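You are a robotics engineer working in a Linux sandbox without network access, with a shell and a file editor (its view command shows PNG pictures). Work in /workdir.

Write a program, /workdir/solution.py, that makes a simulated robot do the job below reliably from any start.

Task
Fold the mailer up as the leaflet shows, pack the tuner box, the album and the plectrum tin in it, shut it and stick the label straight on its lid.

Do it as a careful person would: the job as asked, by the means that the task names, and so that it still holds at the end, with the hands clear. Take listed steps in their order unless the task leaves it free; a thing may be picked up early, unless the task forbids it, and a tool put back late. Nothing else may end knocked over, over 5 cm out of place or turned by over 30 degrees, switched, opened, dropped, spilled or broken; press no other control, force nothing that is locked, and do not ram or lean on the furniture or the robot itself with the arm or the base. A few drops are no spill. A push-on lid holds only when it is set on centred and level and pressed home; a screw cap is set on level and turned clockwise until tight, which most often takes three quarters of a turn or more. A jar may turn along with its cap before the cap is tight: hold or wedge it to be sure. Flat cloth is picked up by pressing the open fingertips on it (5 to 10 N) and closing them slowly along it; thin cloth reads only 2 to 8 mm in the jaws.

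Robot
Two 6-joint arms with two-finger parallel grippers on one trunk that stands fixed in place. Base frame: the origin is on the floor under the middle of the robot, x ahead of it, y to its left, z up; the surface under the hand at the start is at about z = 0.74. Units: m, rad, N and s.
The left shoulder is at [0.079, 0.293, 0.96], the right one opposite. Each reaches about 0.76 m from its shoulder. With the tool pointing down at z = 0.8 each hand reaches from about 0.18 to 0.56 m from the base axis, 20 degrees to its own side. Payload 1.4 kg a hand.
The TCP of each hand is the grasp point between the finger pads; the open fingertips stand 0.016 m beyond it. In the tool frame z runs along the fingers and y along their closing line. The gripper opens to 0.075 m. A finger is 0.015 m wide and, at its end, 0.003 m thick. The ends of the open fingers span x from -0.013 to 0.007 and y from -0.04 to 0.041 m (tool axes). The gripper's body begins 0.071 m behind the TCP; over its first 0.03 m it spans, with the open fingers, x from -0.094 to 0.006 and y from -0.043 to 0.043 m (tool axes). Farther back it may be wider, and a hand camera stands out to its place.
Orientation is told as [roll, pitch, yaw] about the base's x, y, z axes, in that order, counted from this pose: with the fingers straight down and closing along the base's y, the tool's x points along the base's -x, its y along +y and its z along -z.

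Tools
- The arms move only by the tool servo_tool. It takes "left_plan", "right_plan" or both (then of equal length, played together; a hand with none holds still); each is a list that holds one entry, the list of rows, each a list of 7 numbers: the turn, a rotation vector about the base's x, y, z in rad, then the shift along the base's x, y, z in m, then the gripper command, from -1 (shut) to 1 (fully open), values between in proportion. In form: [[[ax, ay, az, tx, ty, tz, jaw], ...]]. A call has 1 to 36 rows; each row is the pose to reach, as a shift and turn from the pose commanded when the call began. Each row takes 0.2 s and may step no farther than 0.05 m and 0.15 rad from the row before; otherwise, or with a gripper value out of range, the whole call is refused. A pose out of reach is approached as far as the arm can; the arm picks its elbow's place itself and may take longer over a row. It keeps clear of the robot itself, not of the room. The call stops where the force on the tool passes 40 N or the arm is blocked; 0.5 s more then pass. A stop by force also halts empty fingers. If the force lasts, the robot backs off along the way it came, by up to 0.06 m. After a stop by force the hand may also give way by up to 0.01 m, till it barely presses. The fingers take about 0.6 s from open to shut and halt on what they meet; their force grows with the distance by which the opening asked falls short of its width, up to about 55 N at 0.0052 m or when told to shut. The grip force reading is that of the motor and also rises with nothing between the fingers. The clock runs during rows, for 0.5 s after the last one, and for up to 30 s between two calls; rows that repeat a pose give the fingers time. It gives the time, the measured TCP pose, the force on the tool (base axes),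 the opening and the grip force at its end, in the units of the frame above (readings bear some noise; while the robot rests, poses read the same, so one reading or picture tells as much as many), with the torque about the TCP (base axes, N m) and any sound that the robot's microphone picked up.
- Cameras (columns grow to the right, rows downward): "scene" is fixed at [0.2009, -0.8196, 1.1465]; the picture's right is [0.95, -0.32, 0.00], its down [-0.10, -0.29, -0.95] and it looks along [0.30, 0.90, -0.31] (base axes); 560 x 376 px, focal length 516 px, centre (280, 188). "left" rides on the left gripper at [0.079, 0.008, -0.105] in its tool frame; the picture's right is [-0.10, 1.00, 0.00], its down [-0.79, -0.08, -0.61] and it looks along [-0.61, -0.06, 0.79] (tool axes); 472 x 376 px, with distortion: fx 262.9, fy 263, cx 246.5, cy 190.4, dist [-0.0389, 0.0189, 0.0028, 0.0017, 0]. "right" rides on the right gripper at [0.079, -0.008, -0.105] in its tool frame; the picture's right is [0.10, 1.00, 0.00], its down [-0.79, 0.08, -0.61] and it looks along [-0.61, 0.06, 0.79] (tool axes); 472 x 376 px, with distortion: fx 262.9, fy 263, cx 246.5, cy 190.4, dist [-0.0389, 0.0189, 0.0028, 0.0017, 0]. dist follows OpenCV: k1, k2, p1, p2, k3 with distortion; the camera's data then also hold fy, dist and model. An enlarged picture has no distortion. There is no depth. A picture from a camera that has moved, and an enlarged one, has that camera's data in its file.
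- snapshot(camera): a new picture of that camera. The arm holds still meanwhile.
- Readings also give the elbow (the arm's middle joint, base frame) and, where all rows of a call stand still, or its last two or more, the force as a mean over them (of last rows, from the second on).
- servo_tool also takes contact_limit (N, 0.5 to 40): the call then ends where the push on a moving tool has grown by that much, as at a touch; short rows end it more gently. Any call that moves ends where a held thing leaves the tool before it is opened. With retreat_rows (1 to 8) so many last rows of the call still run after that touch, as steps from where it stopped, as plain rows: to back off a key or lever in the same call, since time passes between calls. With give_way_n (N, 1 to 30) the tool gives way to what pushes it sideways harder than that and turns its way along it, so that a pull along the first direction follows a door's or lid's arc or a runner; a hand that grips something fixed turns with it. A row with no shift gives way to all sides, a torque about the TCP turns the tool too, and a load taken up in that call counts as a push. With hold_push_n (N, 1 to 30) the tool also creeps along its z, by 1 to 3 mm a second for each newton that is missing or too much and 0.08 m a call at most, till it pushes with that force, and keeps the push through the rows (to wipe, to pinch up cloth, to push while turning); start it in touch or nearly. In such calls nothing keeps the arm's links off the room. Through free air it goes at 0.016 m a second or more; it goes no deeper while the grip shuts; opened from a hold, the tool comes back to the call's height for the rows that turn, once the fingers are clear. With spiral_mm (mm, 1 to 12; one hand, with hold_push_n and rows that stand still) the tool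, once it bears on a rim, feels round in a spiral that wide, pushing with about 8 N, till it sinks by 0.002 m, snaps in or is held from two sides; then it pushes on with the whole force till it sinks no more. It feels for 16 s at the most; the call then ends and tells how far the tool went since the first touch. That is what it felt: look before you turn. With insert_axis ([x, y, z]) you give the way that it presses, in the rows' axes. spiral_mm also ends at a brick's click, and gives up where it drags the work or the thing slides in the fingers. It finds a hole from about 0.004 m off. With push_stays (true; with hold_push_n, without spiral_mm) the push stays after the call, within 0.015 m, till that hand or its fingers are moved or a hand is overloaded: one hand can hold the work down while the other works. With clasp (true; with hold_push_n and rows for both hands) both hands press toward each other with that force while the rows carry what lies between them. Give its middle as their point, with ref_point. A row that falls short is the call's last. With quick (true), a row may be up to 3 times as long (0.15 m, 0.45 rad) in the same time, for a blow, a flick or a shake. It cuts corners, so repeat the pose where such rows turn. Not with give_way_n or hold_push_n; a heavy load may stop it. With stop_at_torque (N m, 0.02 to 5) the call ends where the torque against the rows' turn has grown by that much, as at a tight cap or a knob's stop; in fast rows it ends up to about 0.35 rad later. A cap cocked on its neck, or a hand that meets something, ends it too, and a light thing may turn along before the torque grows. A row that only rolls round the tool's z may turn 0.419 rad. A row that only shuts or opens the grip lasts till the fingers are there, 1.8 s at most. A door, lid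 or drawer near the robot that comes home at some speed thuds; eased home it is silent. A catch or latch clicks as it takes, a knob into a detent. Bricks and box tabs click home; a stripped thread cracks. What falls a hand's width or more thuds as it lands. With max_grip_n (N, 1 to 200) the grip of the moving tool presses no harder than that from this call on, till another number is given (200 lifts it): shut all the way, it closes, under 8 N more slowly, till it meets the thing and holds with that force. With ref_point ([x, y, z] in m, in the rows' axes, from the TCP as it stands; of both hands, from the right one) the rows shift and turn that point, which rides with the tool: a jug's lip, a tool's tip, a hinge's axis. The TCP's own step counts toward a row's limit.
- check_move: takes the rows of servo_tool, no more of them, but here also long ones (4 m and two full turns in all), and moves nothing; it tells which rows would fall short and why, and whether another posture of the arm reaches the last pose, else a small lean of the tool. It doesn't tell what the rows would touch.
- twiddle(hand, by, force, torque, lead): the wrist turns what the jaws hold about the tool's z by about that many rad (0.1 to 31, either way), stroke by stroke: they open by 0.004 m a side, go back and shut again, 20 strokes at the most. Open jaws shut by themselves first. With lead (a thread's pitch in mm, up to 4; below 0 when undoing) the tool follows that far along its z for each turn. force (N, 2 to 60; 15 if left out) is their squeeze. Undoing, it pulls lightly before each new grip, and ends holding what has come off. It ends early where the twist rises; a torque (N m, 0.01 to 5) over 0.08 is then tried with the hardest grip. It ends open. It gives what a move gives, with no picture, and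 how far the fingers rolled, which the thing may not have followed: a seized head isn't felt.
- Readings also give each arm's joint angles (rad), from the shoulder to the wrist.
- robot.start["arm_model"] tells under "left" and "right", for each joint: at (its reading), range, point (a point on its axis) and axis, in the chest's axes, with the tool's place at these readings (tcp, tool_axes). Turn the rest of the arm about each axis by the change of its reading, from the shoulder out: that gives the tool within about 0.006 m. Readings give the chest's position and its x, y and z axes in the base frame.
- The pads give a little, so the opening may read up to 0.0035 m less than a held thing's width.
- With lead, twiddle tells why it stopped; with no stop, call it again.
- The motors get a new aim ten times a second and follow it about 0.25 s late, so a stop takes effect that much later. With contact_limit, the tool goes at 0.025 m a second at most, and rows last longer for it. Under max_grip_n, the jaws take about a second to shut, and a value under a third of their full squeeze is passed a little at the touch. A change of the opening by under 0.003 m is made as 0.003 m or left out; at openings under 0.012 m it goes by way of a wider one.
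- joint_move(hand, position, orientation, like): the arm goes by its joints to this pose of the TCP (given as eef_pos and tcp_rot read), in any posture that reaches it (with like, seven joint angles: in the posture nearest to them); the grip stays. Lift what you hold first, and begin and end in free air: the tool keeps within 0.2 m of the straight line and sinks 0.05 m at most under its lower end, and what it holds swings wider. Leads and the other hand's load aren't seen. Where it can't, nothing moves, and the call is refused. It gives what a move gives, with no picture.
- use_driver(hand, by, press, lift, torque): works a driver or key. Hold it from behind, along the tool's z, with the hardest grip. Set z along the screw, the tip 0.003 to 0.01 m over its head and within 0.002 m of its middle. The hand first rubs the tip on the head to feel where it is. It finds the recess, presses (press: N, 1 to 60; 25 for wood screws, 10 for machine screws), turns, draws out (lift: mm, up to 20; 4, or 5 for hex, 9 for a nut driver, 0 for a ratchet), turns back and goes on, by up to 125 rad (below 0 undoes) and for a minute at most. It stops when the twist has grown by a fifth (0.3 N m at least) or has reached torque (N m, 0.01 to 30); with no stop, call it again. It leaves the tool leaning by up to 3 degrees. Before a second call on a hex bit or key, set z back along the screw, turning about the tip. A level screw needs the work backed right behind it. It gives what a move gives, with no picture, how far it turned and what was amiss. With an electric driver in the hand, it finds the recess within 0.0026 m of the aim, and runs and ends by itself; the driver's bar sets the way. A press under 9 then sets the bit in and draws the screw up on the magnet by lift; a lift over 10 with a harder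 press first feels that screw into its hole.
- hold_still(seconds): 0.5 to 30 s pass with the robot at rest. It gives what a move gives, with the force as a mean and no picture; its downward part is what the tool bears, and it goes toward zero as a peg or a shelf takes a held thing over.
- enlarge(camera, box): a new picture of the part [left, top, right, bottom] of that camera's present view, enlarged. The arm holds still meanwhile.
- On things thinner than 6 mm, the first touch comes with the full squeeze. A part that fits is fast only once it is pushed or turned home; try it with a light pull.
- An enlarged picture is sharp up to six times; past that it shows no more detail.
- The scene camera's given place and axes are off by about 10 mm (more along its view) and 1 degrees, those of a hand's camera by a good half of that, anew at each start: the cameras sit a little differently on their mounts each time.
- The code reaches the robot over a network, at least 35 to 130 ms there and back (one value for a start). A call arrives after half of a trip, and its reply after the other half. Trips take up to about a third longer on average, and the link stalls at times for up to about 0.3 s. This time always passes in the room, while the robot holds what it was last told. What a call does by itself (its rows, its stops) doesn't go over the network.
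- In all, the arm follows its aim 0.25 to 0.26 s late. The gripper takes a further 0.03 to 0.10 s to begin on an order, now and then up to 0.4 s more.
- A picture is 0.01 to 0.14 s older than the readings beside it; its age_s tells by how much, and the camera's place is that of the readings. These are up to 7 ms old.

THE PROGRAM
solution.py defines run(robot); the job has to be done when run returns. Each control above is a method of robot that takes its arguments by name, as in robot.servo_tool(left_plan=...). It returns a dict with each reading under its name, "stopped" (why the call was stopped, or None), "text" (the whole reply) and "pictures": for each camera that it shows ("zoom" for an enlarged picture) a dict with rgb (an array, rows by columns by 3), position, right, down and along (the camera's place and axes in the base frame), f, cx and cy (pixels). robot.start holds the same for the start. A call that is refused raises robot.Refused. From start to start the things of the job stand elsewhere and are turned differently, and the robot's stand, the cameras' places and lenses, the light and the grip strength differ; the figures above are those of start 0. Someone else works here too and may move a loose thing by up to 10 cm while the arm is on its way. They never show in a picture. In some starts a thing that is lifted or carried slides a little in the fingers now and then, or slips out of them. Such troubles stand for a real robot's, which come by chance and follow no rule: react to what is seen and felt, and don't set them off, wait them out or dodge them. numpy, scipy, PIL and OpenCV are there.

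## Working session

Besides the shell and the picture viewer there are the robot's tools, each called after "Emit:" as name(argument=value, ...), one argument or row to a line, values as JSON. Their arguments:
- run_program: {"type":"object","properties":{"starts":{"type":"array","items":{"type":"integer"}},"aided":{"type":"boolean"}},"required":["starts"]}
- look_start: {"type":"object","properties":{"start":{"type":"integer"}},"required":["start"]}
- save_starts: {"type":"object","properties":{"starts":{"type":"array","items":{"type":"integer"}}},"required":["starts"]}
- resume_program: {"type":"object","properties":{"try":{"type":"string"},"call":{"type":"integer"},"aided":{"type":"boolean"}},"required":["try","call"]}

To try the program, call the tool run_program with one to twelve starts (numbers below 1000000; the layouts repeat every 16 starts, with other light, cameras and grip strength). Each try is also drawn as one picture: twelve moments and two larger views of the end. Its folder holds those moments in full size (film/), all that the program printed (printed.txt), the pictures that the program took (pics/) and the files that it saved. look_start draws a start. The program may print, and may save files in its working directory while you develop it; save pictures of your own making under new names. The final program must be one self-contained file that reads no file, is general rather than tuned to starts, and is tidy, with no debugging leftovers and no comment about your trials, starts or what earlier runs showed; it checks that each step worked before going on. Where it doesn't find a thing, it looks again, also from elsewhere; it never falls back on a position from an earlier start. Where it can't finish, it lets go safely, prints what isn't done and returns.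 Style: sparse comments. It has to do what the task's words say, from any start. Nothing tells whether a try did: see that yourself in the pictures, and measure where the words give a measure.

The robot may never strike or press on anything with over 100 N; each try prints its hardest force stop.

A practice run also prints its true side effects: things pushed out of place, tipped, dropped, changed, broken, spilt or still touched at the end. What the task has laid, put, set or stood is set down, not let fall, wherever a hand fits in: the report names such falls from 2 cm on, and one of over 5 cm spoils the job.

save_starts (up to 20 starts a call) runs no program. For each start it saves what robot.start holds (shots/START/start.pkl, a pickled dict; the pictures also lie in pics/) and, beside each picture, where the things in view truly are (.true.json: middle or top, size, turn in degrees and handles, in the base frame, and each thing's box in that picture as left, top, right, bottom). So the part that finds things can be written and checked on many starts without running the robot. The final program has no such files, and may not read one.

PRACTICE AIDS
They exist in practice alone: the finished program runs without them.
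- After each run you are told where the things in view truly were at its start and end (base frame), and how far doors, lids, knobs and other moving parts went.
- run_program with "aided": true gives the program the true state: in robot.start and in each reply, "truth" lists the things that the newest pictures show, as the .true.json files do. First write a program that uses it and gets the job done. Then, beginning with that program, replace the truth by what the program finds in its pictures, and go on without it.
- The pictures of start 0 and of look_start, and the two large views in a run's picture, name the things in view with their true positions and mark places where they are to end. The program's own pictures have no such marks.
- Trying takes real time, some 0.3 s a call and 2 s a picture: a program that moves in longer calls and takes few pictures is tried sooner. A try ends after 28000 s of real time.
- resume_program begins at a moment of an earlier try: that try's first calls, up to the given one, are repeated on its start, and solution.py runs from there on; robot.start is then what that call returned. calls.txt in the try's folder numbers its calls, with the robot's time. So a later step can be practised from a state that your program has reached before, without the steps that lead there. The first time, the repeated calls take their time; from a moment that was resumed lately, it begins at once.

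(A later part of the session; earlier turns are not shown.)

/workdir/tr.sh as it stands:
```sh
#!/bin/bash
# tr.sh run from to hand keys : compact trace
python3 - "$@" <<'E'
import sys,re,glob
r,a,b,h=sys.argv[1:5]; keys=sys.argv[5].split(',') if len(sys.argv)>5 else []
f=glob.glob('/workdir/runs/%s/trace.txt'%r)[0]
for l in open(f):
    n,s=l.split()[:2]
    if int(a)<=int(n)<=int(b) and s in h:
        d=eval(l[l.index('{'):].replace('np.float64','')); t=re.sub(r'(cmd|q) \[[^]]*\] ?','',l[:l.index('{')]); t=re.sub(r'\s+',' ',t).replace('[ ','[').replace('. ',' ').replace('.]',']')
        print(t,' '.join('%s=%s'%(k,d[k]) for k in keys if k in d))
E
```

```bash
cd /workdir; cat src/job.py
```

```text
class Job(Label):
    """The steps of the job. Each begins and ends with the hands clear, so that it can be done over."""

    def expect(self, **angles):
        self.angles.update(radians(**angles))

    def lock(self, **angles):
        self.expect(**angles)
        self.locked |= set(angles)

    def finish(self, *arms):
        self.park(*arms)
        self.look(0.012, **self.loose)

    def open_off(self, arm, opening=0.03, back=0.06):
        self.move({arm: [Way(push=NO_PUSH), Way(), Way()] * bool(arm.push.any()) + [Way(opening=opening)]}, hold=2)
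        arm.lever = np.zeros(3)
        self.move({arm: Way(shift(arm.goal, -back * arm.goal[:3, 2]))})

    def steady(self, holder, *plans):
        """Takes the front wall and stands it upright; holds the mailer down by it if the other hand has plans."""
        plan = self.steady_plan(holder, np.vstack([NOTHING] + [p.swept() for p in plans]))
        self.approach(plan)
        self.follow(plan, (1, 2))
        self.move({holder: Way()}, hold=3)
        require(holder.width > 0.0008, "the front wall was missed")
        before = self.frame("front")
        if "front" in self.locked:
            holder.lever = holder.goal[:3, :3].T @ (0.04 * self.way(1, 0) + 0.06 * Z)
        else:
            self.expect(front=FRONT)
        self.move({holder: Way(self.frame("front") @ inv(before) @ holder.goal, push=-STEADY * Z * bool(plans), speed=0.008)})
        if plans:
            holder.rest()
            self.move({holder: Way()})

    def take_station(self, edge=0.0):
        """Slides the mailer by its front wall to where it is handiest."""
        goal = self.best_station(self.edge - edge)
        distance, angle = gap(self.M, goal)
        if distance < 0.016 and angle < 5 * D:
            return
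        arm = self.right if self.M[1, 3] < 0.04 else self.left
        self.steady(arm)
        for _ in range(3):
            self.move({arm: Way(goal @ inv(self.M) @ arm.goal, speed=0.012)})
            self.M = goal
            self.look(0.016)
            distance, angle = gap(self.M, goal)
            if distance < 0.009 and angle < 3 * D:
                break
        self.open_off(arm)
        self.park(arm)
        self.look(front=(66, 99))

    def prise_front(self):
        """Lifts the front wall's edge off the table; the left hand stays on the mailer."""
        L, R = self.left, self.right
        prise = self.prise_plan(R, "front", (-0.129, -0.06), (-1, 0), 33)
        swept = np.vstack([prise.swept(), self.front_plan(R, 12).swept(slice(0, 11))])
        for _ in range(4):
            if self.degrees("front") < 5.5:
                self.take_edge(prise)
            hold = self.plan_hold(L, [(0.03, 0.02), (0.03, 0.05)], self.things(front=90 * D), swept, self.way(-1, 0) * 5)
            self.hold(hold)
            if self.degrees("front") < 5.5:
                self.move({R: Way(push=self.way(1, 0) * 12 - 26 * Z), L: Way(push=self.way(-1, 0) * 5 - HOLD * Z)})
                self.move({R: Way()}, hold=2, max_grip_n=18)
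                for way in self.roll_edge(prise):
                    if R.width > 0.05:
                        self.move({R: way})
                        self.move({R: Way()}, max_grip_n=25)
                self.work(R, [Way(push=-HOLD * Z)])
                self.leave_edge(R)
                self.look(0.004, front=(0, 30))
            if self.degrees("front") >= 5.5:
                return hold
            self.let_up(hold)
        raise Failed("the front wall stays flat")

    def raise_front(self):
        L, R = self.left, self.right
        self.loose = dict(front=(0, 105), fear_l=(-24, 9), fear_r=(-24, 9))
        if self.degrees("front") > 76:
            return
        hold = self.prise_front()
        plan = self.front_plan(R, self.degrees("front"), self.occupied(L))
        poses = self.approach(plan)
        self.land(R, poses[1])
        T = shift(poses[2], self.way(1, 0) * 0.002)
        T[2, 3] = R.at[2, 3] - 0.002
        self.move({R: Way(T, speed=0.004)})
        self.follow(plan, range(2, 11), 0.006)
        self.move({R: Way()}, hold=3)
        require(R.width > 0.0008, "the front wall was missed")
        self.let_up(hold)
        self.park(L)
        self.follow(plan, range(11, 16), 0.005)
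        self.robot.hold_still(seconds=20)
        self.follow(plan, (14, 13, 12, 11))
        self.open_off(R)
        self.expect(front=87)
        self.finish(R)
        require(self.degrees("front") > 70, "the front wall doesn't stand")

    def lift_wing(self, plan):
        """Tips the mailer by its front wall, so that a fingertip gets under the lid's wing."""
        L, R = self.left, self.right
        poses = self.approach(plan)
        self.land(L, poses[1])
        down = R.goal
        self.move({R: Way(turn(self.way(1, 0), down[:3, 3], 1.5 * D) @ turn(self.way(0, 1), self.spot(0.316, 0), 7 * D) @ down, speed=0.01)})
        T = poses[2].copy()
        T[2, 3] = L.at[2, 3] - 0.001
        self.move({L: Way(T, speed=0.005)})
        self.move({R: Way(down, speed=0.01)})
        self.open_off(R, 0.02)

    def raise_back(self):
        L, R = self.left, self.right
        self.loose = dict(back=(0, 105), lid=(-15, 24), wing_l=(-24, 24), bear_l=(-24, 9), bear_r=(-24, 9))
        if self.degrees("back") > 45:
            return
        self.take_station(0.05)
        plan = self.back_plan(L)
        swing = np.vstack([self.things(back=a * D) for a in (10, 45, 70, 90, 104)])
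        hold = self.plan_hold(R, [(-0.01, 0.0), (-0.02, -0.015), (-0.028, -0.005)], swing, plan.swept(slice(0, 12)), self.way(1, 0) * 2)
        self.steady(R)
        self.lift_wing(plan)
        self.hold(hold, 15)
        before = self.M
        self.look(back=(0, 18), wing_l=(0, 30))
        plan.poses = [self.M @ inv(before) @ T for T in plan.poses]
        self.follow(plan, range(3, 11))
        self.move({L: Way()}, hold=3)
        require(L.width > 0.0008, "the lid's wing was missed")
        self.expect(back=105, wing_l=0)
        self.follow(plan, (11, 12))
        self.let_up(hold)
        self.park(R)
        self.follow(plan, range(13, 17))
        self.robot.hold_still(seconds=30)
        self.follow(plan, (15, 14, 13, 12, 17), 0.01, False)
        self.open_off(L, 0.06, 0.07)
        self.expect(back=87, lid=0)
        self.finish(L)
        require(self.degrees("back") > 55, "the back wall doesn't stand")

    def bend_front_ears(self):
        self.take_station()
        L, R = arms = self.left, self.right
        first = self.front_ear_plan(L, self.front_ear_plan(R).swept(slice(2, 3)))
        plans = {L: first, R: self.front_ear_plan(R, first.swept(slice(6, 7)))}
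        for a in arms:
            self.approach(plans[a])
            self.follow(plans[a], [1])
        self.move({a: Way(plans[a].poses[2], 0.0) for a in arms}, hold=3)
        require(all(a.width > 0.0008 for a in arms), "a front ear was missed")
        for a, back in ((L, (8, 7, 6)), (R, (8, 7))):
            self.follow(plans[a], range(3, 10))
            self.robot.hold_still(seconds=4)
            self.follow(plans[a], back)
        self.move({L: Way(opening=0.024), R: Way(opening=0.036)}, hold=2)
        self.move({a: Way(shift(a.goal, -0.05 * a.goal[:3, 2])) for a in arms})
        self.expect(fear_l=88, fear_r=88)
        self.finish(*arms)
        return min(self.degrees("fear_l"), self.degrees("fear_r"))

    def fold_front_ears(self):
        """An ear that stands out would stop its side wall from rising."""
        self.loose = dict(front=(66, 96), fear_l=(-15, 111), fear_r=(-15, 111))
        require(self.bend_front_ears() > 78 or self.bend_front_ears() > 72, "the front ears aren't in")

    def fold_back_ear(self, arm):
        k, ear = arm.side, "bear_" + NAME[arm.side]
        self.loose = {"back": (51, 99), ear: (-15, 120)}
        if self.degrees(ear) > 78:
            return
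        self.take_station()
        plan = self.back_ear_plan(arm)
        hold = self.plan_hold(self.other(arm), [(0.0, -k * 0.03), (0.0, -k * 0.05), (0.01, -k * 0.065)], self.things(), plan.swept(), self.way(0, k))
        self.approach(plan)
        self.hold(hold, 16)
        n = len(plan.Q)
        self.follow(plan, range(1, n))
        self.robot.hold_still(seconds=4)
        self.follow(plan, range(n - 2, max(n - 8, 0), -1), loaded=False)
        self.move({arm: Way(shift(arm.goal, -0.06 * arm.goal[:3, 2]))})
        self.expect(**{ear: 90})
        self.let_up(hold)
        self.finish(hold.arm, arm)
        require(self.degrees(ear) > 72, "a back ear isn't in")

    def stand_back(self, plan):
        arm = plan.arm
        self.approach(plan)
        self.follow(plan, (1, 2))
        self.move({arm: Way()}, hold=3)
        require(arm.width > 0.0008, "the lid's wing was missed")
        self.follow(plan, (3, 4))
        self.robot.hold_still(seconds=15)
        self.follow(plan, (5, 6))
        self.expect(back=87)

    def get_under(self, plan):
        """Tips the mailer to get a finger under a side wall; moves the plan by as much as the mailer slid."""
        arm, k = plan.arm, plan.arm.side
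        holder = self.other(arm)
        down, was = holder.goal, holder.at
        tip = turn(self.way(k, 0), self.spot(0, -k * 0.108), 4.5 * D) @ turn(self.way(0, 1), self.spot(0.0665, 0), 4 * D)
        self.follow(plan, [1])
        self.move({holder: [Way(push=NO_PUSH), Way(tip @ down, speed=0.004)]})
        self.follow(plan, [2], 0.005)
        self.move({holder: [Way(down, speed=0.004), Way(push=-STEADY * Z)], arm: Way(plan.poses[3], push=plan.aims[3].push, speed=0.004)})
        slid = shift(turn(Z, was[:3, 3], logr(holder.at[:3, :3] @ was[:3, :3].T)[2]), (holder.at - was)[:3, 3] * [1, 1, 0])
        plan.poses, self.M = [slid @ T for T in plan.poses], slid @ self.M

    def crimp_side(self, plan, clicks):
        """Squeezes the inner wall flat, then strokes and wrings it down until its tabs click; gives the wall's place."""
        arm, between_pads = plan.arm, [0, 0, -0.025]
        self.follow(plan, [-3], 0.005)
        self.follow(plan, [-2], 0.005, max_grip_n=200)
        self.move({arm: Way()}, hold=4)
        for _ in range(3):
            if arm.width > 0.012:  # the tabs drag on the floor
                self.move({arm: Way(shift(arm.goal, 0.004 * Z), speed=0.002)}, hold=3)
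        require(0.005 < arm.width < 0.014, "a side wall was missed")
        self.move({arm: Way()}, hold=2, max_grip_n=14)
        self.move({arm: [Way(push=-10 * Z), Way(plan.poses[-1], speed=0.002)]})
        self.move({arm: Way(push=NO_PUSH)})
        arm.rest()
        T, wall = arm.goal, app(arm.at, between_pads)
        self.move({arm: Way(opening=0.02)}, hold=1, max_grip_n=200)
        for angle in (10, 13, 16, 18):
            if self.clicks == clicks:
                self.move({arm: Way(opening=0.0)}, hold=4)
                self.move({arm: Way(turn(self.way(arm.side, 0), app(T, between_pads), angle * D) @ T, push=-10 * Z, speed=0.003)}, hold=2)
                wall = app(arm.at, between_pads)
                self.move({arm: [Way(push=NO_PUSH), Way(opening=0.02), Way(), Way(), Way(), Way(T)]})
        require(self.clicks > clicks, "a side wall didn't click home")
        return wall

    def press_top(self, arm, wall):
        """Presses the shut fingertips on top of a side wall, near its inner edge, so that its tabs go fully home."""
        top, inward, aim = pose(arm.goal[:3, :3], [*wall[:2], TABLE + 0.066]), self.way(0, -arm.side), 0.002
        self.move({arm: [Way(opening=0.026), Way(), Way(shift(top, 0.012 * Z), speed=0.015), Way(opening=0.0)]}, hold=2)
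        for tries_left in (3, 2, 1, 0):
            T = shift(top, aim * inward)
            self.land(arm, T)
            landed = (arm.at - top)[:3, 3] @ inward
            if landed > -0.0015 or not tries_left:
                self.move({arm: Way(push=-8 * Z)}, hold=1)
                if arm.at[2, 3] > TABLE + 0.06:
                    self.move({arm: Way(push=-27 * Z)}, hold=2, again=0)
                    break
            aim += -0.003 if landed > -0.0015 else 0.0015
            self.lift_off(arm, shift(T, 0.014 * Z))
        self.lift_off(arm, shift(T, 0.02 * Z))

    def fold_side(self, arm):
        holder, n = self.other(arm), NAME[arm.side]
        outer, top, inner = "outer_" + n, "top_" + n, "inner_" + n
        self.loose = {outer: (0, 93), top: (0, 102), inner: (0, 111)}
        self.take_station()
        begun = self.degrees(outer) > 30 and self.degrees(top) + self.degrees(inner) > 60
        plan = self.side_plan(arm, begun)
        if "back" in self.locked:
            self.steady(holder, plan)
        else:
            self.loose.update(back=(51, 99), lid=(-15, 24))
            upright = self.upright_plan(arm)
            self.steady(holder, plan, upright)
            self.stand_back(upright)
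        self.approach(plan)
        clicks = self.clicks
        if not begun:
            self.get_under(plan)
            self.follow(plan, range(3, 9), 0.005)
            self.expect(**{outer: 87, top: 6, inner: 6})
            self.look(0.004, **{outer: (0, 93)})
            require(self.degrees(outer) > 55, "a side wall slipped off the finger")
        self.follow(plan, range(1 if begun else 9, len(plan.Q) - 3), 0.005)
        self.expect(**{outer: 90, top: 77, inner: 101})
        self.press_top(arm, self.crimp_side(plan, clicks))
        self.lock(front=89, back=89.5, **{outer: 89.6, top: 88, inner: 91.5, "fear_" + n: 89.6, "bear_" + n: 89.6})
        self.open_off(holder)
        self.finish(holder, arm)

    def fold_tuck(self, arm):
        holder = self.other(arm)
        self.loose = dict(lid=(-24, 15), tuck=(0, 111))
        if self.degrees("tuck") > 50:
            return
        self.take_station()
        self.steady(holder, self.tuck_plan(arm))
        plan = self.tuck_plan(arm)
        self.approach(plan)
        self.follow(plan, (1, 2))
        self.move({arm: Way()}, hold=3)
        require(arm.width > 0.0008, "the tuck flap was missed")
        self.follow(plan, range(3, 9))
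        self.robot.hold_still(seconds=5)
        self.follow(plan, (7, 6, 5, 9, 10))
        self.expect(tuck=66)
        self.park(arm)
        self.open_off(holder)
        self.finish(holder)
        require(self.degrees("tuck") > 50, "the tuck flap doesn't stay folded")

    def crimp_tuck(self, arm):
        self.loose = dict(lid=(-15, 24), tuck=(48, 111))
        plan = self.crimp_plan(arm)
        self.approach(plan)
        self.follow(plan, range(1, 7), 0.005)
        self.robot.hold_still(seconds=3)
        self.follow(plan, (7, 8))
        self.expect(tuck=83)
        self.finish(arm)
        require(self.degrees("tuck") > 72, "the tuck flap doesn't stay folded")

    def fold_wing(self, arm):
        wing, holder = "wing_" + NAME[arm.side], self.other(arm)
        self.loose = {"lid": (-24, 24), wing: (-9, 129)}
        self.take_station()
        self.steady(holder, self.wing_plan(arm))
        plan = self.wing_plan(arm)
        self.approach(plan)
        self.follow(plan, range(1, 13), 0.006)
        self.robot.hold_still(seconds=3)
        self.follow(plan, [13])
        self.expect(**{wing: 95})
        self.park(arm)
        self.open_off(holder)
        self.finish(holder)
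        require(self.degrees(wing) > 78, "a wing of the lid doesn't stay folded")

    def back_up(self, plan):
        """Sets the fingertips against the foot of the back wall, so that the mailer can't slide away."""
        arm, u = plan.arm, self.way(1, 0)
        _, down, near = self.approach(plan)
        self.land(arm, down)
        self.move({arm: Way(push=-2 * Z - 1.5 * u)})
        for _ in range(4):
            short = (near - arm.at)[:3, 3] @ u
            if short < -0.001:
                self.move({arm: Way(shift(arm.goal, short * u), speed=0.003)})
        self.move({arm: Way(push=-10 * Z - 2.5 * u)})

    def ride_down(self, plan):
        """Follows the closing plan, making up for what the hand lags behind toward the back."""
        arm, u, ahead = plan.arm, self.way(1, 0), 0.0
        for k in range(1, len(plan.Q)):
            self.move({arm: Way(shift(plan.poses[k], -ahead * u), plan.aims[k].opening, plan.aims[k].push, 0.005)})
            lag = (arm.at - plan.poses[k])[:3, 3] @ u
            if max(len(plan.Q) - 9, 1) < k < len(plan.Q) - 3:
                ahead = np.clip(ahead + 0.8 * (lag - np.clip(lag, -0.006, -0.001)), -0.008, 0.025)

    def close_lid(self):
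        self.loose = dict(lid=(-12, 96), tuck=(51, 111))
        if self.degrees("lid") < 66:
            if self.degrees("lid") < 30:
                self.take_station()
            pairs = []
            for arm in (self.left, self.right):
                stop = self.stop_plan(self.other(arm))
                plan = self.close_plan(arm, stop.swept(slice(1, 2)))
                pairs.append((plan, self.stop_plan(stop.arm, plan.swept())))
            plan, stop = min(pairs, key=lambda p: p[0].cost + p[1].cost)
            arm = plan.arm
            self.back_up(stop)
            self.approach(plan)
            self.ride_down(plan)
            self.lift_off(arm, shift(arm.goal, 0.06 * Z))
            self.expect(lid=90, tuck=90)
            self.park(arm)
            self.let_up(stop)
            self.finish(stop.arm)
            require(self.degrees("lid") > 66, "the lid isn't shut")
        home = any(self.dab(self.left, [(-0.05, 0.0)], 0.0, force) < 0.006 for force in (12, 18, 24))
        self.expect(lid=90, tuck=89)
        self.finish(self.left)
        require(home and self.degrees("lid") > 77, "the lid isn't shut")
        self.lock(lid=90.8, tuck=88.7, wing_l=92, wing_r=92)
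        self.look()

    def let_go(self):
        """Sets down what is carried, opens both hands and takes them away."""
        for arm in self.arms.values():
            if np.abs(arm.q - PARK).max() < 0.2 or self.peeled and arm is self.right:
                continue
            arm.lever = np.zeros(3)
            self.move({arm: Way(push=NO_PUSH)})
            arm.rest(False)
            if arm is self.carrier:
                self.land(arm, pose(arm.goal[:3, :3], [*arm.goal[:2, 3], TABLE + 0.006]))
            self.move({arm: Way(opening=min(max(arm.width + 0.02, 0.03), 0.075))}, hold=2, max_grip_n=200)
            self.move({arm: Way(shift(arm.goal, 0.02 * Z - 0.04 * arm.goal[:3, 2]))})
        self.carrier = None
        self.park(self.left, *[self.right] * (not self.peeled))

    def attempt(self, step, *args):
        """Does a step, and does it over where it fails; gives the trouble that remains."""
        trouble = None
        for _ in range(4):
            try:
                if trouble:
                    self.let_go()
                    if self.M is not None:
                        self.look(0.024, **self.loose)
                self.loose = {}
                return step(*args)
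            except (Failed, self.robot.Refused) as e:
                trouble = e
        return trouble

    def steps(self):
        L, R = self.left, self.right
        return [("find the blank", self.survey), ("find the things", self.overview), ("make room", self.make_room),
                ("raise the front wall", self.raise_front), ("raise the back wall", self.raise_back),
                ("fold the front ears in", self.fold_front_ears),
                ("fold the left back ear in", self.fold_back_ear, L), ("fold the right back ear in", self.fold_back_ear, R),
                ("lock the left side", self.fold_side, L), ("lock the right side", self.fold_side, R),
                ("pack the tuner box", self.pack, "tuner box", -0.043, 0.0), ("pack the album", self.pack, "album", -0.04, 0.018),
                ("pack the plectrum tin", self.pack, "plectrum tin", 0.046, 0.0),
                ("fold the tuck flap", self.fold_tuck, L), ("crease the tuck flap", self.crimp_tuck, L),
                ("fold the left wing", self.fold_wing, L), ("fold the right wing", self.fold_wing, R),
                ("shut the lid", self.close_lid), ("stick the label on", self.stick_label), ("smooth the label", self.smooth_label)]
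```

```bash
cd /workdir; ./tr.sh 098_start109 860 925 l lid,tuck,box | cut -c1-220; grep -n "def close_plan" -A48 src/folds.py; diff /tmp/src_097/folds.py src/folds.py
```

```text
864 l goal [-47.9 -10.2 163.3] at [-51.7 -5.6 155.8] push [0 0 0] F [0.4 0.5 2.3] w 0.0736  lid=44.9 tuck=82.3 box=[-2.7, -10.8, 0.8, 0.0]
865 l goal [-47.9 -10.2 163.3] at [-46.7 -10.2 161.8] push [0 0 0] F [2.1 -1.7 -0.1] w 0.0736  lid=44.9 tuck=82.3 box=[-2.7, -10.8, 0.8, 0.0]
867 l goal [-44.6 -0.8 135.6] at [-46 2.6 130.2] push [0 0 0] F [0.3 0.2 1.2] w 0.0736  lid=44.9 tuck=82.3 box=[-1.7, -1.3, -0.1, 0.0]
868 l goal [-32.5 -0.8 125.7] at [-29.2 0.4 125.2] push [1.5 -0 0 ] F [-2.2 1.7 0 ] w 0.0736  lid=42.4 tuck=83.8 box=[-0.7, -1.2, -0.1, 0.0]
869 l goal [-21.8 -0.8 116.3] at [-5.7 -4.5 128.7] push [2 -0 -1] F [-3 1.4 3.1] w 0.0581  lid=33.6 tuck=102.4 box=[-0.5, -4.2, 0.9, 2.0]
870 l goal [-37.4 -0.8 111.5] at [-1.6 -6.3 134.1] push [1 -0 -3] F [1 -0.5 4.5] w 0.0545  lid=26.1 tuck=108.0 box=[-2.5, -4.3, 1.9, 0.0]
871 l goal [-50.2 -0.8 98 ] at [-10.1 -10.7 128.8] push [1.5 -0 -3 ] F [-0.6 2.5 11 ] w 0.0551  lid=31.1 tuck=107.1 box=[-5.2, -7.5, 3.9, 0.0]
872 l goal [-55.1 -0.8 89.8] at [-7 -11.8 130 ] push [1.5 -0 -3 ] F [-1.9 3.9 10.2] w 0.0548  lid=30.4 tuck=108.0 box=[-5.1, -9.5, 3.9, 2.0]
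873 l goal [-59.2 -0.8 83.7] at [2.2 -13.1 132.3] push [1.5 -0 -3 ] F [-2.9 5.4 11.7] w 0.0545  lid=30.5 tuck=109.2 box=[-5.0, -10.5, 4.9, 5.0]
874 l goal [-72.8 -0.8 84 ] at [-20.9 -15 110.7] push [0 0 -3] F [0.8 2.3 8.7] w 0.0742  lid=39.3 tuck=94.5 box=[-2.1, -10.3, 4.9, 0.0]
875 l goal [-76.4 -0.8 79.4] at [-13.4 -16.5 110.2] push [-0.5 0 -4 ] F [0.1 1.9 10.6] w 0.0742  lid=35.3 tuck=102.2 box=[-2.1, -10.3, 4.9, 0.0]
876 l goal [-76.7 -0.8 71.1] at [-25.9 -16.6 83 ] push [-0.5 0 -9 ] F [3.5 -0.6 8.8] w 0.0739  lid=67.6 tuck=116.5 box=[-5.2, -8.5, 4.9, 0.0]
877 l goal [-76.7 -0.8 71.1] at [-28.6 -15.1 82.2] push [0 0 0] F [2.1 0.7 5.7] w 0.0733  lid=67.0 tuck=116.5 box=[-6.1, -9.6, 4.9, 0.0]
880 l goal [-76.7 -0.8 131.1] at [-70.9 0.5 132.5] push [0 0 0] F [2.6 -1 1.3] w 0.0723  lid=48.5 tuck=82.4 box=[-27.7, -1.1, 4.9, 0.0]
880 l goal [-76.7 -0.8 131.1] at [-70.9 0.5 132.5] push [0 0 0] F [2.6 -1 1.3] w 0.0723  lid=48.5 tuck=82.4 box=[-27.7, -1.1, 4.9, 0.0]
881 l goal [-92.7 223.4 380.4] at [-95.9 224 384.6] push [0 0 0] F [-0.1 0.4 -0.5] w 0.0723  lid=44.9 box=[-27.7, -1.1, 4.9, 0.0]
905 l goal [-48.1 3 162.4] at [-49.5 6.3 156 ] push [0 0 0] F [-0.7 0.2 1.2] w 0.0723  lid=44.9 tuck=82.3 box=[-2.5, 1.1, -0.3, 0.0]
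906 l goal [-48.1 3 162.4] at [-48.8 3.9 158.8] push [0 0 0] F [0.7 -1.7 0 ] w 0.0723  lid=44.9 tuck=82.3 box=[-2.5, 1.1, -0.3, 0.0]
907 l goal [-48.1 3 162.4] at [-47.8 3.8 162.4] push [0 0 0] F [-0.8 -0.9 -1.8] w 0.0723  lid=44.9 tuck=82.3 box=[-2.5, 1.1, -0.3, 0.0]
909 l goal [-45 -0 133.4] at [-46.1 3.2 129.2] push [0 0 0] F [-0.2 0.3 1.3] w 0.0723  lid=44.9 tuck=82.3 box=[-0.7, -2.9, -0.4, 0.0]
910 l goal [-32.9 -0 123.6] at [-29.3 0.7 123.5] push [1.5 -0 0 ] F [-1.7 2 0.9] w 0.0723  lid=42.6 tuck=83.2 box=[-0.7, -2.9, -0.4, 0.0]
913 l goal [-22.3 -0 114.5] at [-6.3 -3.7 126.4] push [2 -0 -1] F [-3 2.8 2.6] w 0.0578  lid=31.9 tuck=104.6 box=[1.3, -5.0, 0.6, 0.0]
913 l goal [-22.3 -0 114.5] at [-6.3 -3.7 126.4] push [2 -0 -1] F [-3 2.8 2.6] w 0.0578  lid=31.9 tuck=104.6 box=[1.3, -5.0, 0.6, 0.0]
914 l goal [-37.5 -0 110.2] at [-6.2 -6.8 133.5] push [1 -0 -3] F [2.9 1 3.3] w 0.0538  lid=24.5 tuck=111.1 box=[-9.8, -5.7, 2.6, 0.0]
915 l goal [-50.4 -0 96.7] at [-14.2 -8.3 123.9] push [1.5 -0 -3 ] F [0.4 2.1 9.5] w 0.0538  lid=30.6 tuck=113.1 box=[-10.8, -7.7, 3.6, 0.0]
916 l goal [-55.3 -0 88.5] at [-12.4 -9.6 118.4] push [1.5 -0 -3 ] F [-0.1 3.4 7.4] w 0.0518  lid=30.7 tuck=119.1 box=[-11.8, -8.7, 3.6, 0.0]
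917 l goal [-59.4 -0 82.4] at [-8.8 -10.4 111.1] push [1.5 -0 -3 ] F [-0.2 2.4 7.8] w 0.0515  lid=31.0 tuck=126.3 box=[-12.9, -9.6, 3.6, 0.0]
918 l goal [-73 -0 82.7] at [-28.1 -12 101.9] push [0 0 -3] F [0.8 2.9 8 ] w 0.0733  lid=39.5 tuck=108.1 box=[-14.9, -10.6, 4.6, 0.0]
919 l goal [-76.6 -0 78.1] at [-23.5 -13.3 99.5] push [-0.5 0 -4 ] F [1.6 2.8 8.2] w 0.0729  lid=39.1 tuck=117.2 box=[-15.9, -10.6, 4.6, 0.0]
920 l goal [-77 -0 69.8] at [-44.9 -12.1 86.7] push [-0.5 0 -9 ] F [-4.1 3.8 17.7] w 0.0733  lid=65.6 tuck=116.8 box=[-24.9, -10.3, 4.6, 0.0]
921 l goal [-77 -0 69.8] at [-46.3 -12.2 85.9] push [0 0 0] F [-0.2 3.8 9 ] w 0.0733  lid=65.0 tuck=116.5 box=[-24.9, -10.3, 4.6, 0.0]
924 l goal [-77 -0 129.8] at [-73.5 2.7 127.1] push [0 0 0] F [1.7 -1.6 0.3] w 0.0719  lid=47.5 tuck=82.3 box=[-39.7, -2.0, 4.6, 0.0]
924 l goal [-77 -0 129.8] at [-73.5 2.7 127.1] push [0 0 0] F [1.7 -1.6 0.3] w 0.0719  lid=47.5 tuck=82.3 box=[-39.7, -2.0, 4.6, 0.0]
925 l goal [-44.4 226.6 380.4] at [-47.2 225.7 384.6] push [0 0 0] F [-0.2 -0.4 -1.9] w 0.0719  lid=44.9 box=[-39.7, -2.0, 4.6, 0.0]
261:    def close_plan(self, arm, other=NOTHING):
262-        """Rides the tuck's crease down, squeezes the tuck in behind the front wall and presses the lid home."""
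263-        lid, tuck = self.degrees("lid"), self.degrees("tuck")
264-        keys = [(13, 90, 20, 0, 34, 0, 4.5, 0), (25, 90, 21, 0, 32, 0, 3.5, 0), (38, 92, 26, 17, 0, 0, 3, 0), (47, 104, 34, 32, 0, 0, 3, 0.5),
265-                (54, 114, 41, 44, 0, 0, 3, 1), (61, 116, 42, 50, 0, 0, 3, 1.5), (69, 112, 32, 50, 0, 0, 3, 1.5), (76, 105, 20, 50, 0, 0, 3, 1.5),
266-                (78, 100, 0, 48, 72, 3, 3, 0), (85, 95, 0, 46, 72, -5, 4, -0.5), (92, 88, 0, 46, 72, -8, 9, -0.5)]
267-        if lid < 30:
268-            start = [(lid, tuck, 20, 0, 36, 0, 0, 0), (lid + 3, tuck + 3, 20, 0, 36, 0, 3, 0)]
269-        else:  # the lid no longer springs against the hand, so the tuck is drawn in by its edge
270-            start = [(lid, tuck, 65, 0, 74, 30, 0, 0), (lid, tuck / 2 + 55, 62, 0, 72, 28, 0, 1.5), (lid + 1, 112, 55, 42, 0, 0, 1, 2)]
271-        return self.cage_plan(arm, start + [key for key in keys if key[0] > lid + 6], other)
272-
273-    def stop_plan(self, arm, other=NOTHING):
274-        """Stands the fingertips on the table and slides them up to the back wall."""
275-        leans = [(Z, self.way(-0.35, -0.65 * arm.side, -0.7), 3)]
276-        down, near = [Aim(self.spot(u, 0.01 * arm.side), leans=leans, push=-10 * Z, things=self.things(), other=other, room=0.008) for u in (0.082, 0.072)]
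277-        above = Aim(down.at + self.way(0.3, 0, 1) * 0.035, leans=leans, things=self.things(), touch=False, room=0.01)
278-        return self.plan(arm, [[above, down, near]], 8)
36c36
<             if arm.width > 0.063:
---
>             if 0.063 < arm.width < 0.073:
39c39
<             offset += 0.003 if arm.width > 0.052 else -0.003
---
>             offset += 0.003 if 0.052 < arm.width <= 0.063 else -0.003
267c267,270
<         start = [(lid, tuck, 20, 0, 36, 0, 0, 0), (lid + 3, tuck + 3, 20, 0, 36, 0, 3, 0)]
---
>         if lid < 30:
>             start = [(lid, tuck, 20, 0, 36, 0, 0, 0), (lid + 3, tuck + 3, 20, 0, 36, 0, 3, 0)]
>         else:  # the lid no longer springs against the hand, so the tuck is drawn in by its edge
>             start = [(lid, tuck, 65, 0, 74, 30, 0, 0), (lid, tuck / 2 + 55, 62, 0, 72, 28, 0, 1.5), (lid + 1, 112, 55, 42, 0, 0, 1, 2)]
```

```bash
cd /workdir; grep -n "def cage_plan" -A42 src/folds.py; cat runs/097_start109/log.txt | tail -22; cat /tmp/cl2.py
```

```text
235:    def cage_plan(self, arm, keys, other=NOTHING):
236-        """Fingers from above astride the tuck's crease, one on the tuck and one on the lid.
237-
238-        A key is (lid and tuck angles, each tip's mm from the crease, opening in mm or 0 for both to touch, tilt, N down, N back)."""
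239-        choices = []
240-        for s in (-1, 1):
241-            aims = []
242-            for lid, tuck, r, reach, opening, tilt, down, back in keys[:1] + keys:
243-                angles = radians(lid=lid, tuck=tuck)
244-                front = app(self.frame("tuck", **angles), [0.259 + r / 1000, 0, 0])
245-                rear = app(self.frame("lid", **angles), [0.259 - reach / 1000, 0, 0])
246-                across = self.way(np.cos(tilt * D), 0, np.sin(tilt * D)) if opening else unit(rear - front)
247-                width = opening / 1000 or np.linalg.norm(rear - front)
248-                at = (front + across * width / 2 if r else rear - across * width / 2) + 0.03 * Z * (not aims)
249-                leans = [(Y * s, across, 25), (Z, unit(np.cross(self.way(0, 1), across) - 0.45 * self.way(0, arm.side)), 5)]
250-                push = self.way(1, 0) * back - down * Z
251-                aims.append(Aim(at, leans=leans, opening=width, push=push, things=self.things(["lid", "tuck"], **angles), other=other))
252-            choices.append(aims)
253-        return self.plan(arm, choices, 4)
254-
255-    def crimp_plan(self, arm):
256-        """Presses the tuck down along the lid and squeezes their crease."""
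257-        now = self.degrees("tuck")
258-        return self.cage_plan(arm, [(0, now, 24, 0, 40, 0, 0, 0), (2, max(now, 86), 24, 0, 38, 0, 3, 0), (3, 105, 27, 0, 36, 0, 4, 0), (2, 122, 30, 0, 32, 0, 4, 0),
259-                                    (0, 138, 31, 0, 26, 0, 2, 0), (0, 155, 32, 0, 18, 0, 0, 0), (0, 100, 38, 0, 52, 0, 0, 0), (0, 45, 48, 0, 52, 0, 0, 0)])
260-
261-    def close_plan(self, arm, other=NOTHING):
262-        """Rides the tuck's crease down, squeezes the tuck in behind the front wall and presses the lid home."""
263-        lid, tuck = self.degrees("lid"), self.degrees("tuck")
264-        keys = [(13, 90, 20, 0, 34, 0, 4.5, 0), (25, 90, 21, 0, 32, 0, 3.5, 0), (38, 92, 26, 17, 0, 0, 3, 0), (47, 104, 34, 32, 0, 0, 3, 0.5),
265-                (54, 114, 41, 44, 0, 0, 3, 1), (61, 116, 42, 50, 0, 0, 3, 1.5), (69, 112, 32, 50, 0, 0, 3, 1.5), (76, 105, 20, 50, 0, 0, 3, 1.5),
266-                (78, 100, 0, 48, 72, 3, 3, 0), (85, 95, 0, 46, 72, -5, 4, -0.5), (92, 88, 0, 46, 72, -8, 9, -0.5)]
267-        if lid < 30:
268-            start = [(lid, tuck, 20, 0, 36, 0, 0, 0), (lid + 3, tuck + 3, 20, 0, 36, 0, 3, 0)]
269-        else:  # the lid no longer springs against the hand, so the tuck is drawn in by its edge
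270-            start = [(lid, tuck, 65, 0, 74, 30, 0, 0), (lid, tuck / 2 + 55, 62, 0, 72, 28, 0, 1.5), (lid + 1, 112, 55, 42, 0, 0, 1, 2)]
271-        return self.cage_plan(arm, start + [key for key in keys if key[0] > lid + 6], other)
272-
273-    def stop_plan(self, arm, other=NOTHING):
274-        """Stands the fingertips on the table and slides them up to the back wall."""
275-        leans = [(Z, self.way(-0.35, -0.65 * arm.side, -0.7), 3)]
276-        down, near = [Aim(self.spot(u, 0.01 * arm.side), leans=leans, push=-10 * Z, things=self.things(), other=other, room=0.008) for u in (0.082, 0.072)]
277-        above = Aim(down.at + self.way(0.3, 0, 1) * 0.035, leans=leans, things=self.things(), touch=False, room=0.01)
    sight 766 l 0.85 [ 7.8  0.5 -1.2]
  look 778 3 share 0.71 moved [ 1. -2.] 0.4 err [ 1.  -0.3] -0.0 lid -2/-1.4(0.7) wing_l 94/92.9(0.6)
== 16 fold the left wing | call 778 t 1552 | (0.383 0.000 -6) tuner [ -2 -39  12] -90/0 album [ -1 -42  29] -89/0 plect [-1 49 11] -86/0
  look 803 3 share 0.69 moved [2. 3.] -0.1 err [3.1 1.6] -1.1 lid -2/-1.3(0.6) wing_r 95/94.7(0.7)
== 17 fold the right wing | call 803 t 1629 | (0.381 0.001 -3) tuner [ -3 -38  12] 89/0 album [ -2 -42  29] -90/0 plect [-1 50 11] -87/0
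    plan cage_plan l 1 [ 3 13  3  1  0  0  0  0  0  0  0  0  0  0]
  look 808 3 share 0.59 moved [-1. -4.] -0.8 err [ 2.1 -2.2] -1.9 
  look 845 3 share 0.54 moved [-7.  6.] -1.0 err [-0.1  1. ] -0.3 lid 46/44.9(0.9) tuck 84/82.3(0.7)
  FAILED: the lid isn't shut
  look 848 3 share 0.53 moved [-0. -0.] 0.1 err [-0.3  1. ] -0.2 lid 46/44.9(0.9) tuck 84/82.3(0.8)
  look 885 3 share 0.57 moved [ 4. -3.] -0.9 err [-0.5 -0.2] -0.2 lid 54/52.3(0.5) tuck 67/66.2(0.8)
  FAILED: the lid isn't shut
  look 888 3 share 0.56 moved [0. 0.] -0.0 err [-0.4  0.1] -0.3 lid 54/52.3(0.5) tuck 67/66.2(0.8)
    sight 892 r 0.5 [1.7 0.4 0.5]
  look 924 3 share 0.57 moved [-1. -4.] -0.5 err [-0.3 -0.2] -0.7 lid 55/53.2(0.5) tuck 67/66.2(0.8)
  FAILED: the lid isn't shut
  look 927 3 share 0.57 moved [0. 1.] 0.0 err [-0.2  0.7] -0.7 lid 55/53.2(0.5) tuck 67/66.2(0.8)
    sight 931 r 0.68 [ -0.6 -11.3   2.2]
    sight 943 l 0.81 [-1.5  6.6 -1.4]
  look 960 3 share 0.58 moved [-3.  4.] -0.0 err [0.3 0.6] -0.1 lid 56/53.7(0.5) tuck 66/66.2(0.8)
  FAILED: the lid isn't shut
STOPPED at 17 shut the lid the lid isn't shut
import glob,re,numpy as np,sys
for f in sorted(sum([glob.glob('/workdir/runs/%s_*/trace.txt'%r) for r in sys.argv[1:]],[])):
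    L=open(f).read().split('\n'); R=[]
    for l in L:
        m=re.match(r'(\d+) ([lr]) goal \[([^]]*)\] at \[([^]]*)\] cmd \[[^]]*\] push \[([^]]*)\] F \[([^]]*)\] w ([\d.]+)',l)
        if m: R.append((int(m[1]),m[2],*[np.array(m[k].split(),float) for k in (3,4,5,6)],float(m[7]),eval(l[l.index('{'):].replace('np.float64',''))))
    for i,(n,h,g,a,p,F,w,d) in enumerate(R):
        if abs(p[2]+8.5)<0.6 and w>0.065 and -60<g[0]<-30:
            S=[r for r in R[max(i-30,0):i+1] if r[1]==h and r[0]>n-13][-13:]
            print(f.split('/')[-2][-11:].replace('_start',' '),h,'u',' '.join('%3.0f'%(r[3]-r[2])[0] for r in S),'| box',' '.join('%2.0f'%r[7].get('box',[0])[0] for r in (S[0],S[7],S[9],S[-1])),'| tuck',' '.join('%3.0f'%r[7].get('tuck',0) for r in S[:5:2]+S[7:9]),'| end',d.get('lid'))
            break
```

```bash
cd /workdir; ./tr.sh 097_start109 815 960 lr lid,tuck,box | grep -v "push \[0 0 0\]" | cut -c1-200
```

```text
815 l goal [71.9 9.6 -1.5] at [78.9 10.1 -0.2] push [-1.5 -0 -2 ] F [4.2 0.8 1.1] w 0.0  lid=-1.3 box=[-2.3, 2.0, 1.9, 0.0]
816 l goal [65.2 9.5 -1.5] at [74.2 10.6 0.1] push [-1.5 -0 -2 ] F [6.3 -0.4 1.8] w 0.0  lid=-1.3 box=[-2.3, 2.0, 1.9, 0.0]
817 l goal [63.3 9.5 -1.5] at [72.7 10.8 0.1] push [-1.5 -0 -2 ] F [6.6 0.6 2.4] w 0.0  lid=-1.1 box=[-2.3, 2.0, 1.9, 0.0]
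818 l goal [63.3 9.5 -1.5] at [74 10.6 2.2] push [-2.5 -0 -10 ] F [6.8 0.5 9.6] w 0.0  lid=-0.9 box=[-2.3, 2.0, 1.9, 0.0]
824 r goal [62.8 0.1 197.6] at [70.8 -0.2 195.7] push [0 0 -3] F [2.6 0.5 4.9] w 0.036  lid=2.1 tuck=101.5 box=[-3.0, 3.3, 0.3, 0.0]
825 r goal [36 0.1 189 ] at [42.7 -0.3 189.2] push [0 0 -4.5] F [2.1 0.2 7.1] w 0.033  lid=12.0 tuck=105.5 box=[-3.0, 3.3, 0.3, 0.0]
826 r goal [9.5 0.1 176 ] at [12.6 -1 169.2] push [0 0 -3.5] F [1 1.7 3.7] w 0.033  lid=18.8 tuck=111.2 box=[-3.0, 3.3, 0.3, 0.0]
827 r goal [-16.7 0.1 154.2] at [-5.5 -0.8 153.6] push [0 0 -3] F [1.6 1.1 4.8] w 0.0327  lid=29.8 tuck=115.1 box=[-3.0, 3.3, 0.3, 0.0]
828 r goal [-23.9 0.1 129.7] at [-16.3 -0.7 127.5] push [0.5 -0 -3 ] F [0.4 1.6 4 ] w 0.0432  lid=41.2 tuck=120.3 box=[-3.0, 3.3, 0.3, 0.0]
829 r goal [-24.2 0.1 110.2] at [-16.9 -0.8 107.6] push [1 -0 -3] F [-0.7 1.6 3.6] w 0.0469  lid=49.8 tuck=127.4 box=[-3.1, 4.3, 0.3, 0.0]
830 r goal [-25.7 0.1 96.7] at [-12.4 0.4 94.8] push [1.5 -0 -3 ] F [-1.3 -0.6 5.8] w 0.0512  lid=54.0 tuck=132.3 box=[-1.1, 4.4, 0.3, 0.0]
831 r goal [-30.7 0.1 88.5] at [-14.4 1.2 88.9] push [1.5 -0 -3 ] F [-2.7 -1.4 5.6] w 0.0512  lid=59.5 tuck=132.3 box=[-1.1, 4.4, 0.3, 0.0]
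832 r goal [-34.8 0.1 82.4] at [-15.3 1.2 87.9] push [1.5 -0 -3 ] F [-4.8 -3.6 9.7] w 0.0512  lid=62.6 tuck=132.5 box=[-1.1, 4.4, 0.3, 0.0]
833 r goal [-48.3 0.1 82.7] at [-22.5 2.7 83.4] push [0 0 -3] F [-1.1 -1.5 4.3] w 0.0726  lid=65.7 tuck=111.0 box=[-1.1, 4.4, 0.3, 0.0]
834 r goal [-51.9 0.1 78.1] at [-26.2 2.2 80.2] push [-0.5 0 -4 ] F [-2.1 -1.8 6.7] w 0.0729  lid=74.3 tuck=106.4 box=[-2.1, 5.3, 0.3, 0.0]
835 r goal [-52.3 0.1 69.8] at [-27.4 2.8 77.8] push [-0.5 0 -9 ] F [-5.9 -3.8 16 ] w 0.0742  lid=79.5 tuck=99.9 box=[-2.1, 5.3, 0.3, 0.0]
858 r goal [79.6 -7.8 3.4] at [80.2 -6.6 5 ] push [-1.5 -0 -2 ] F [4.1 -1.2 6.7] w 0.0  lid=44.9 box=[-4.4, 0.7, 0.4, 0.0]
859 r goal [71.6 -7.8 3.4] at [79.8 -7.3 5.2] push [-1.5 -0 -2 ] F [5.7 -0 4.1] w 0.0  lid=44.9 box=[-4.4, 0.7, 0.4, 0.0]
860 r goal [64.1 -7.9 3.4] at [78.8 -7.1 5.4] push [-1.5 -0 -2 ] F [5.5 -1.3 3.8] w 0.0  lid=44.9 box=[-4.4, 0.7, 0.4, 0.0]
861 r goal [57.6 -7.9 3.4] at [78 -7.5 5.2] push [-1.5 -0 -2 ] F [7.2 -0.5 3.4] w 0.0  lid=44.9 box=[-4.4, 0.7, 0.4, 0.0]
862 r goal [51.9 -7.9 3.4] at [76.4 -7.5 5.5] push [-1.5 -0 -2 ] F [7.5 -1.4 3.4] w 0.0  lid=44.9 box=[-4.4, 0.7, 0.4, 0.0]
863 r goal [51.9 -7.9 3.4] at [78.4 -6.8 6.6] push [-2.5 -0 -10 ] F [5.9 -1 11.2] w 0.0  lid=44.9 box=[-4.4, 0.7, 0.4, 0.0]
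868 l goal [-27.7 0.3 135.5] at [-34.5 5.6 126.2] push [0 0 -3] F [2.5 -0.7 0.6] w 0.036  lid=54.4 tuck=82.3 box=[-0.0, -1.9, 0.4, 0.0]
869 l goal [-24.4 0.3 108 ] at [-36.1 9 97.3] push [1 0 -3] F [0.3 -2.1 0.9] w 0.0472  lid=66.9 tuck=84.2 box=[7.0, -1.3, -1.6, 0.0]
870 l goal [-25.9 0.3 94.5] at [-34.4 9 86 ] push [1.5 0 -3 ] F [0.3 -0.9 1.2] w 0.0502  lid=72.0 tuck=86.3 box=[10.0, -2.1, -1.6, 0.0]
871 l goal [-30.8 0.3 86.3] at [-34.1 8.8 78.9] push [1.5 0 -3 ] F [-4 2 2.5] w 0.0502  lid=76.8 tuck=84.4 box=[10.0, -2.1, -1.6, 0.0]
872 l goal [-34.9 0.3 80.2] at [-33.3 7.1 76 ] push [1.5 0 -3 ] F [-2.3 1.9 1.4] w 0.0502  lid=79.9 tuck=79.4 box=[10.0, -2.1, -1.6, 0.0]
873 l goal [-48.4 0.3 80.5] at [-41.7 4.4 76.7] push [0 0 -3] F [-0.8 2 1.2] w 0.0719  lid=79.6 tuck=79.1 box=[6.0, -2.4, -0.6, 0.0]
874 l goal [-52.1 0.3 75.9] at [-44 4.3 74.7] push [-0.5 -0 -4 ] F [-0.8 2.6 5.3] w 0.0719  lid=84.0 tuck=68.6 box=[5.0, -2.5, -0.6, 0.0]
875 l goal [-52.4 0.3 67.6] at [-43 4 74.1] push [-0.5 -0 -9 ] F [-3 2.1 14.4] w 0.0716  lid=86.1 tuck=58.7 box=[5.0, -2.5, -0.6, 0.0]
898 r goal [81.2 -9.3 4.1] at [80.6 -8.6 5.5] push [-1.5 -0 -2 ] F [4.2 -0 3.6] w 0.0  lid=52.3 tuck=66.2 box=[-1.3, -1.6, 1.0, 0.0]
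899 r goal [72.8 -9.4 4.1] at [79.8 -9.2 5.8] push [-1.5 -0 -2 ] F [6.5 0.1 2.2] w 0.0  lid=52.3 tuck=66.2 box=[-1.3, -1.6, 1.0, 0.0]
900 r goal [65.1 -9.5 4.1] at [74.4 -10.1 5.9] push [-1.5 -0 -2 ] F [5.6 0 2.9] w 0.0  lid=52.3 tuck=66.2 box=[-1.3, -1.6, 1.0, 0.0]
901 r goal [62.8 -9.5 4.1] at [72.1 -10.4 5.8] push [-1.5 -0 -2 ] F [6.2 0.3 2.4] w 0.0  lid=52.3 tuck=66.2 box=[-1.3, -1.6, 1.0, 0.0]
902 r goal [62.8 -9.5 4.1] at [73.6 -9.8 7 ] push [-2.5 -0 -10 ] F [6.2 -0 9.4] w 0.0  lid=52.3 tuck=66.2 box=[-1.3, -1.6, 1.0, 0.0]
908 l goal [-40.5 0.2 123.9] at [-46.5 7 112.8] push [0 0 -3] F [2.5 -1.9 0.8] w 0.036  lid=63.4 tuck=69.9 box=[0.3, -3.8, 0.2, 0.0]
909 l goal [-25.6 0.1 95.4] at [-38.7 8.8 84.5] push [1.5 -0 -3 ] F [-0.8 -0.3 1.1] w 0.0518  lid=73.1 tuck=90.1 box=[2.3, -3.6, -0.8, 0.0]
910 l goal [-30.6 0.2 87.2] at [-39.6 8.4 77.7] push [1.5 -0 -3 ] F [-1.7 0.1 3.8] w 0.0518  lid=77.4 tuck=86.3 box=[2.3, -3.6, -0.8, 0.0]
911 l goal [-34.7 0.2 81.1] at [-39 7.3 74.9] push [1.5 -0 -3 ] F [-3.6 2.1 2.6] w 0.0518  lid=80.9 tuck=80.6 box=[2.3, -3.6, -0.8, 0.0]
912 l goal [-48.2 0.2 81.4] at [-44.2 4.1 76.8] push [0 0 -3] F [0.4 2 0.4] w 0.0716  lid=79.8 tuck=80.0 box=[1.3, -3.7, -0.8, 0.0]
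913 l goal [-51.9 0.2 76.8] at [-45.6 4.3 75 ] push [-0.5 0 -4 ] F [-0.3 2.5 3.7] w 0.0716  lid=84.2 tuck=70.8 box=[1.3, -3.7, -0.8, 0.0]
914 l goal [-52.2 0.2 68.5] at [-44.9 3.8 74.5] push [-0.5 0 -9 ] F [-2.8 2.9 14.1] w 0.0713  lid=86.0 tuck=59.6 box=[1.3, -3.7, -0.8, 0.0]
934 r goal [79.8 -11.5 2 ] at [80 -10.5 3.2] push [-1.5 -0 -2 ] F [3.1 0.5 2.2] w 0.0  lid=53.2 tuck=66.2 box=[-0.5, 9.8, 1.1, 0.0]
935 r goal [71.8 -11.5 2 ] at [77.4 -11.1 3.4] push [-1.5 -0 -2 ] F [7.5 -2 3.3] w 0.0  lid=53.2 tuck=66.2 box=[-0.5, 9.8, 1.1, 0.0]
936 r goal [66.4 -11.6 2 ] at [74.6 -11.2 3.4] push [-1.5 -0 -2 ] F [6.3 -0.6 3.1] w 0.0  lid=53.2 tuck=66.2 box=[-0.5, 9.8, 1.1, 0.0]
937 r goal [63.7 -11.6 2 ] at [74.1 -11.6 3.4] push [-1.5 -0 -2 ] F [7.2 -0.3 2 ] w 0.0  lid=53.1 tuck=66.2 box=[-1.5, 9.7, 0.1, 0.0]
938 r goal [61.6 -11.6 2 ] at [73.5 -11.5 3.6] push [-1.5 -0 -2 ] F [7.2 0.1 2.1] w 0.0  lid=53.0 tuck=66.2 box=[-1.5, 9.7, 0.1, 0.0]
939 r goal [61.6 -11.6 2 ] at [74.8 -11.3 4.8] push [-2.5 -0 -10 ] F [4.6 0 10.2] w 0.0  lid=53.0 tuck=66.2 box=[-1.5, 9.7, 0.1, 0.0]
945 l goal [-41.6 0.5 120.8] at [-47.1 5.8 111.4] push [0 0 -3] F [2.6 -3.1 0.2] w 0.0356  lid=64.6 tuck=67.9 box=[0.5, 3.7, 0.1, 0.0]
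946 l goal [-30.7 0.5 86.1] at [-41.7 9.1 74.7] push [1.5 0 -3 ] F [-1.6 -0.3 3.5] w 0.0518  lid=80.2 tuck=81.6 box=[0.5, 3.7, 0.1, 0.0]
947 l goal [-34.8 0.5 79.9] at [-41 8.4 74 ] push [1.5 0 -3 ] F [-4.3 2.8 3.3] w 0.0518  lid=81.5 tuck=78.5 box=[0.5, 3.7, 0.1, 0.0]
948 l goal [-48.4 0.5 80.3] at [-43.7 5.8 74.9] push [0 0 -3] F [-1.2 1.6 1.1] w 0.0719  lid=81.1 tuck=77.5 box=[0.5, 3.7, 0.1, 0.0]
949 l goal [-52 0.5 75.7] at [-45.5 5.3 74.5] push [-0.5 -0 -4 ] F [-1.8 2.8 5.7] w 0.0719  lid=84.4 tuck=69.9 box=[0.5, 3.7, 0.1, 0.0]
950 l goal [-52.3 0.5 67.4] at [-44.4 4.6 74.4] push [-0.5 -0 -9 ] F [-3.6 2.2 15.3] w 0.0716  lid=86.1 tuck=58.8 box=[0.5, 3.7, 0.1, 0.0]
```

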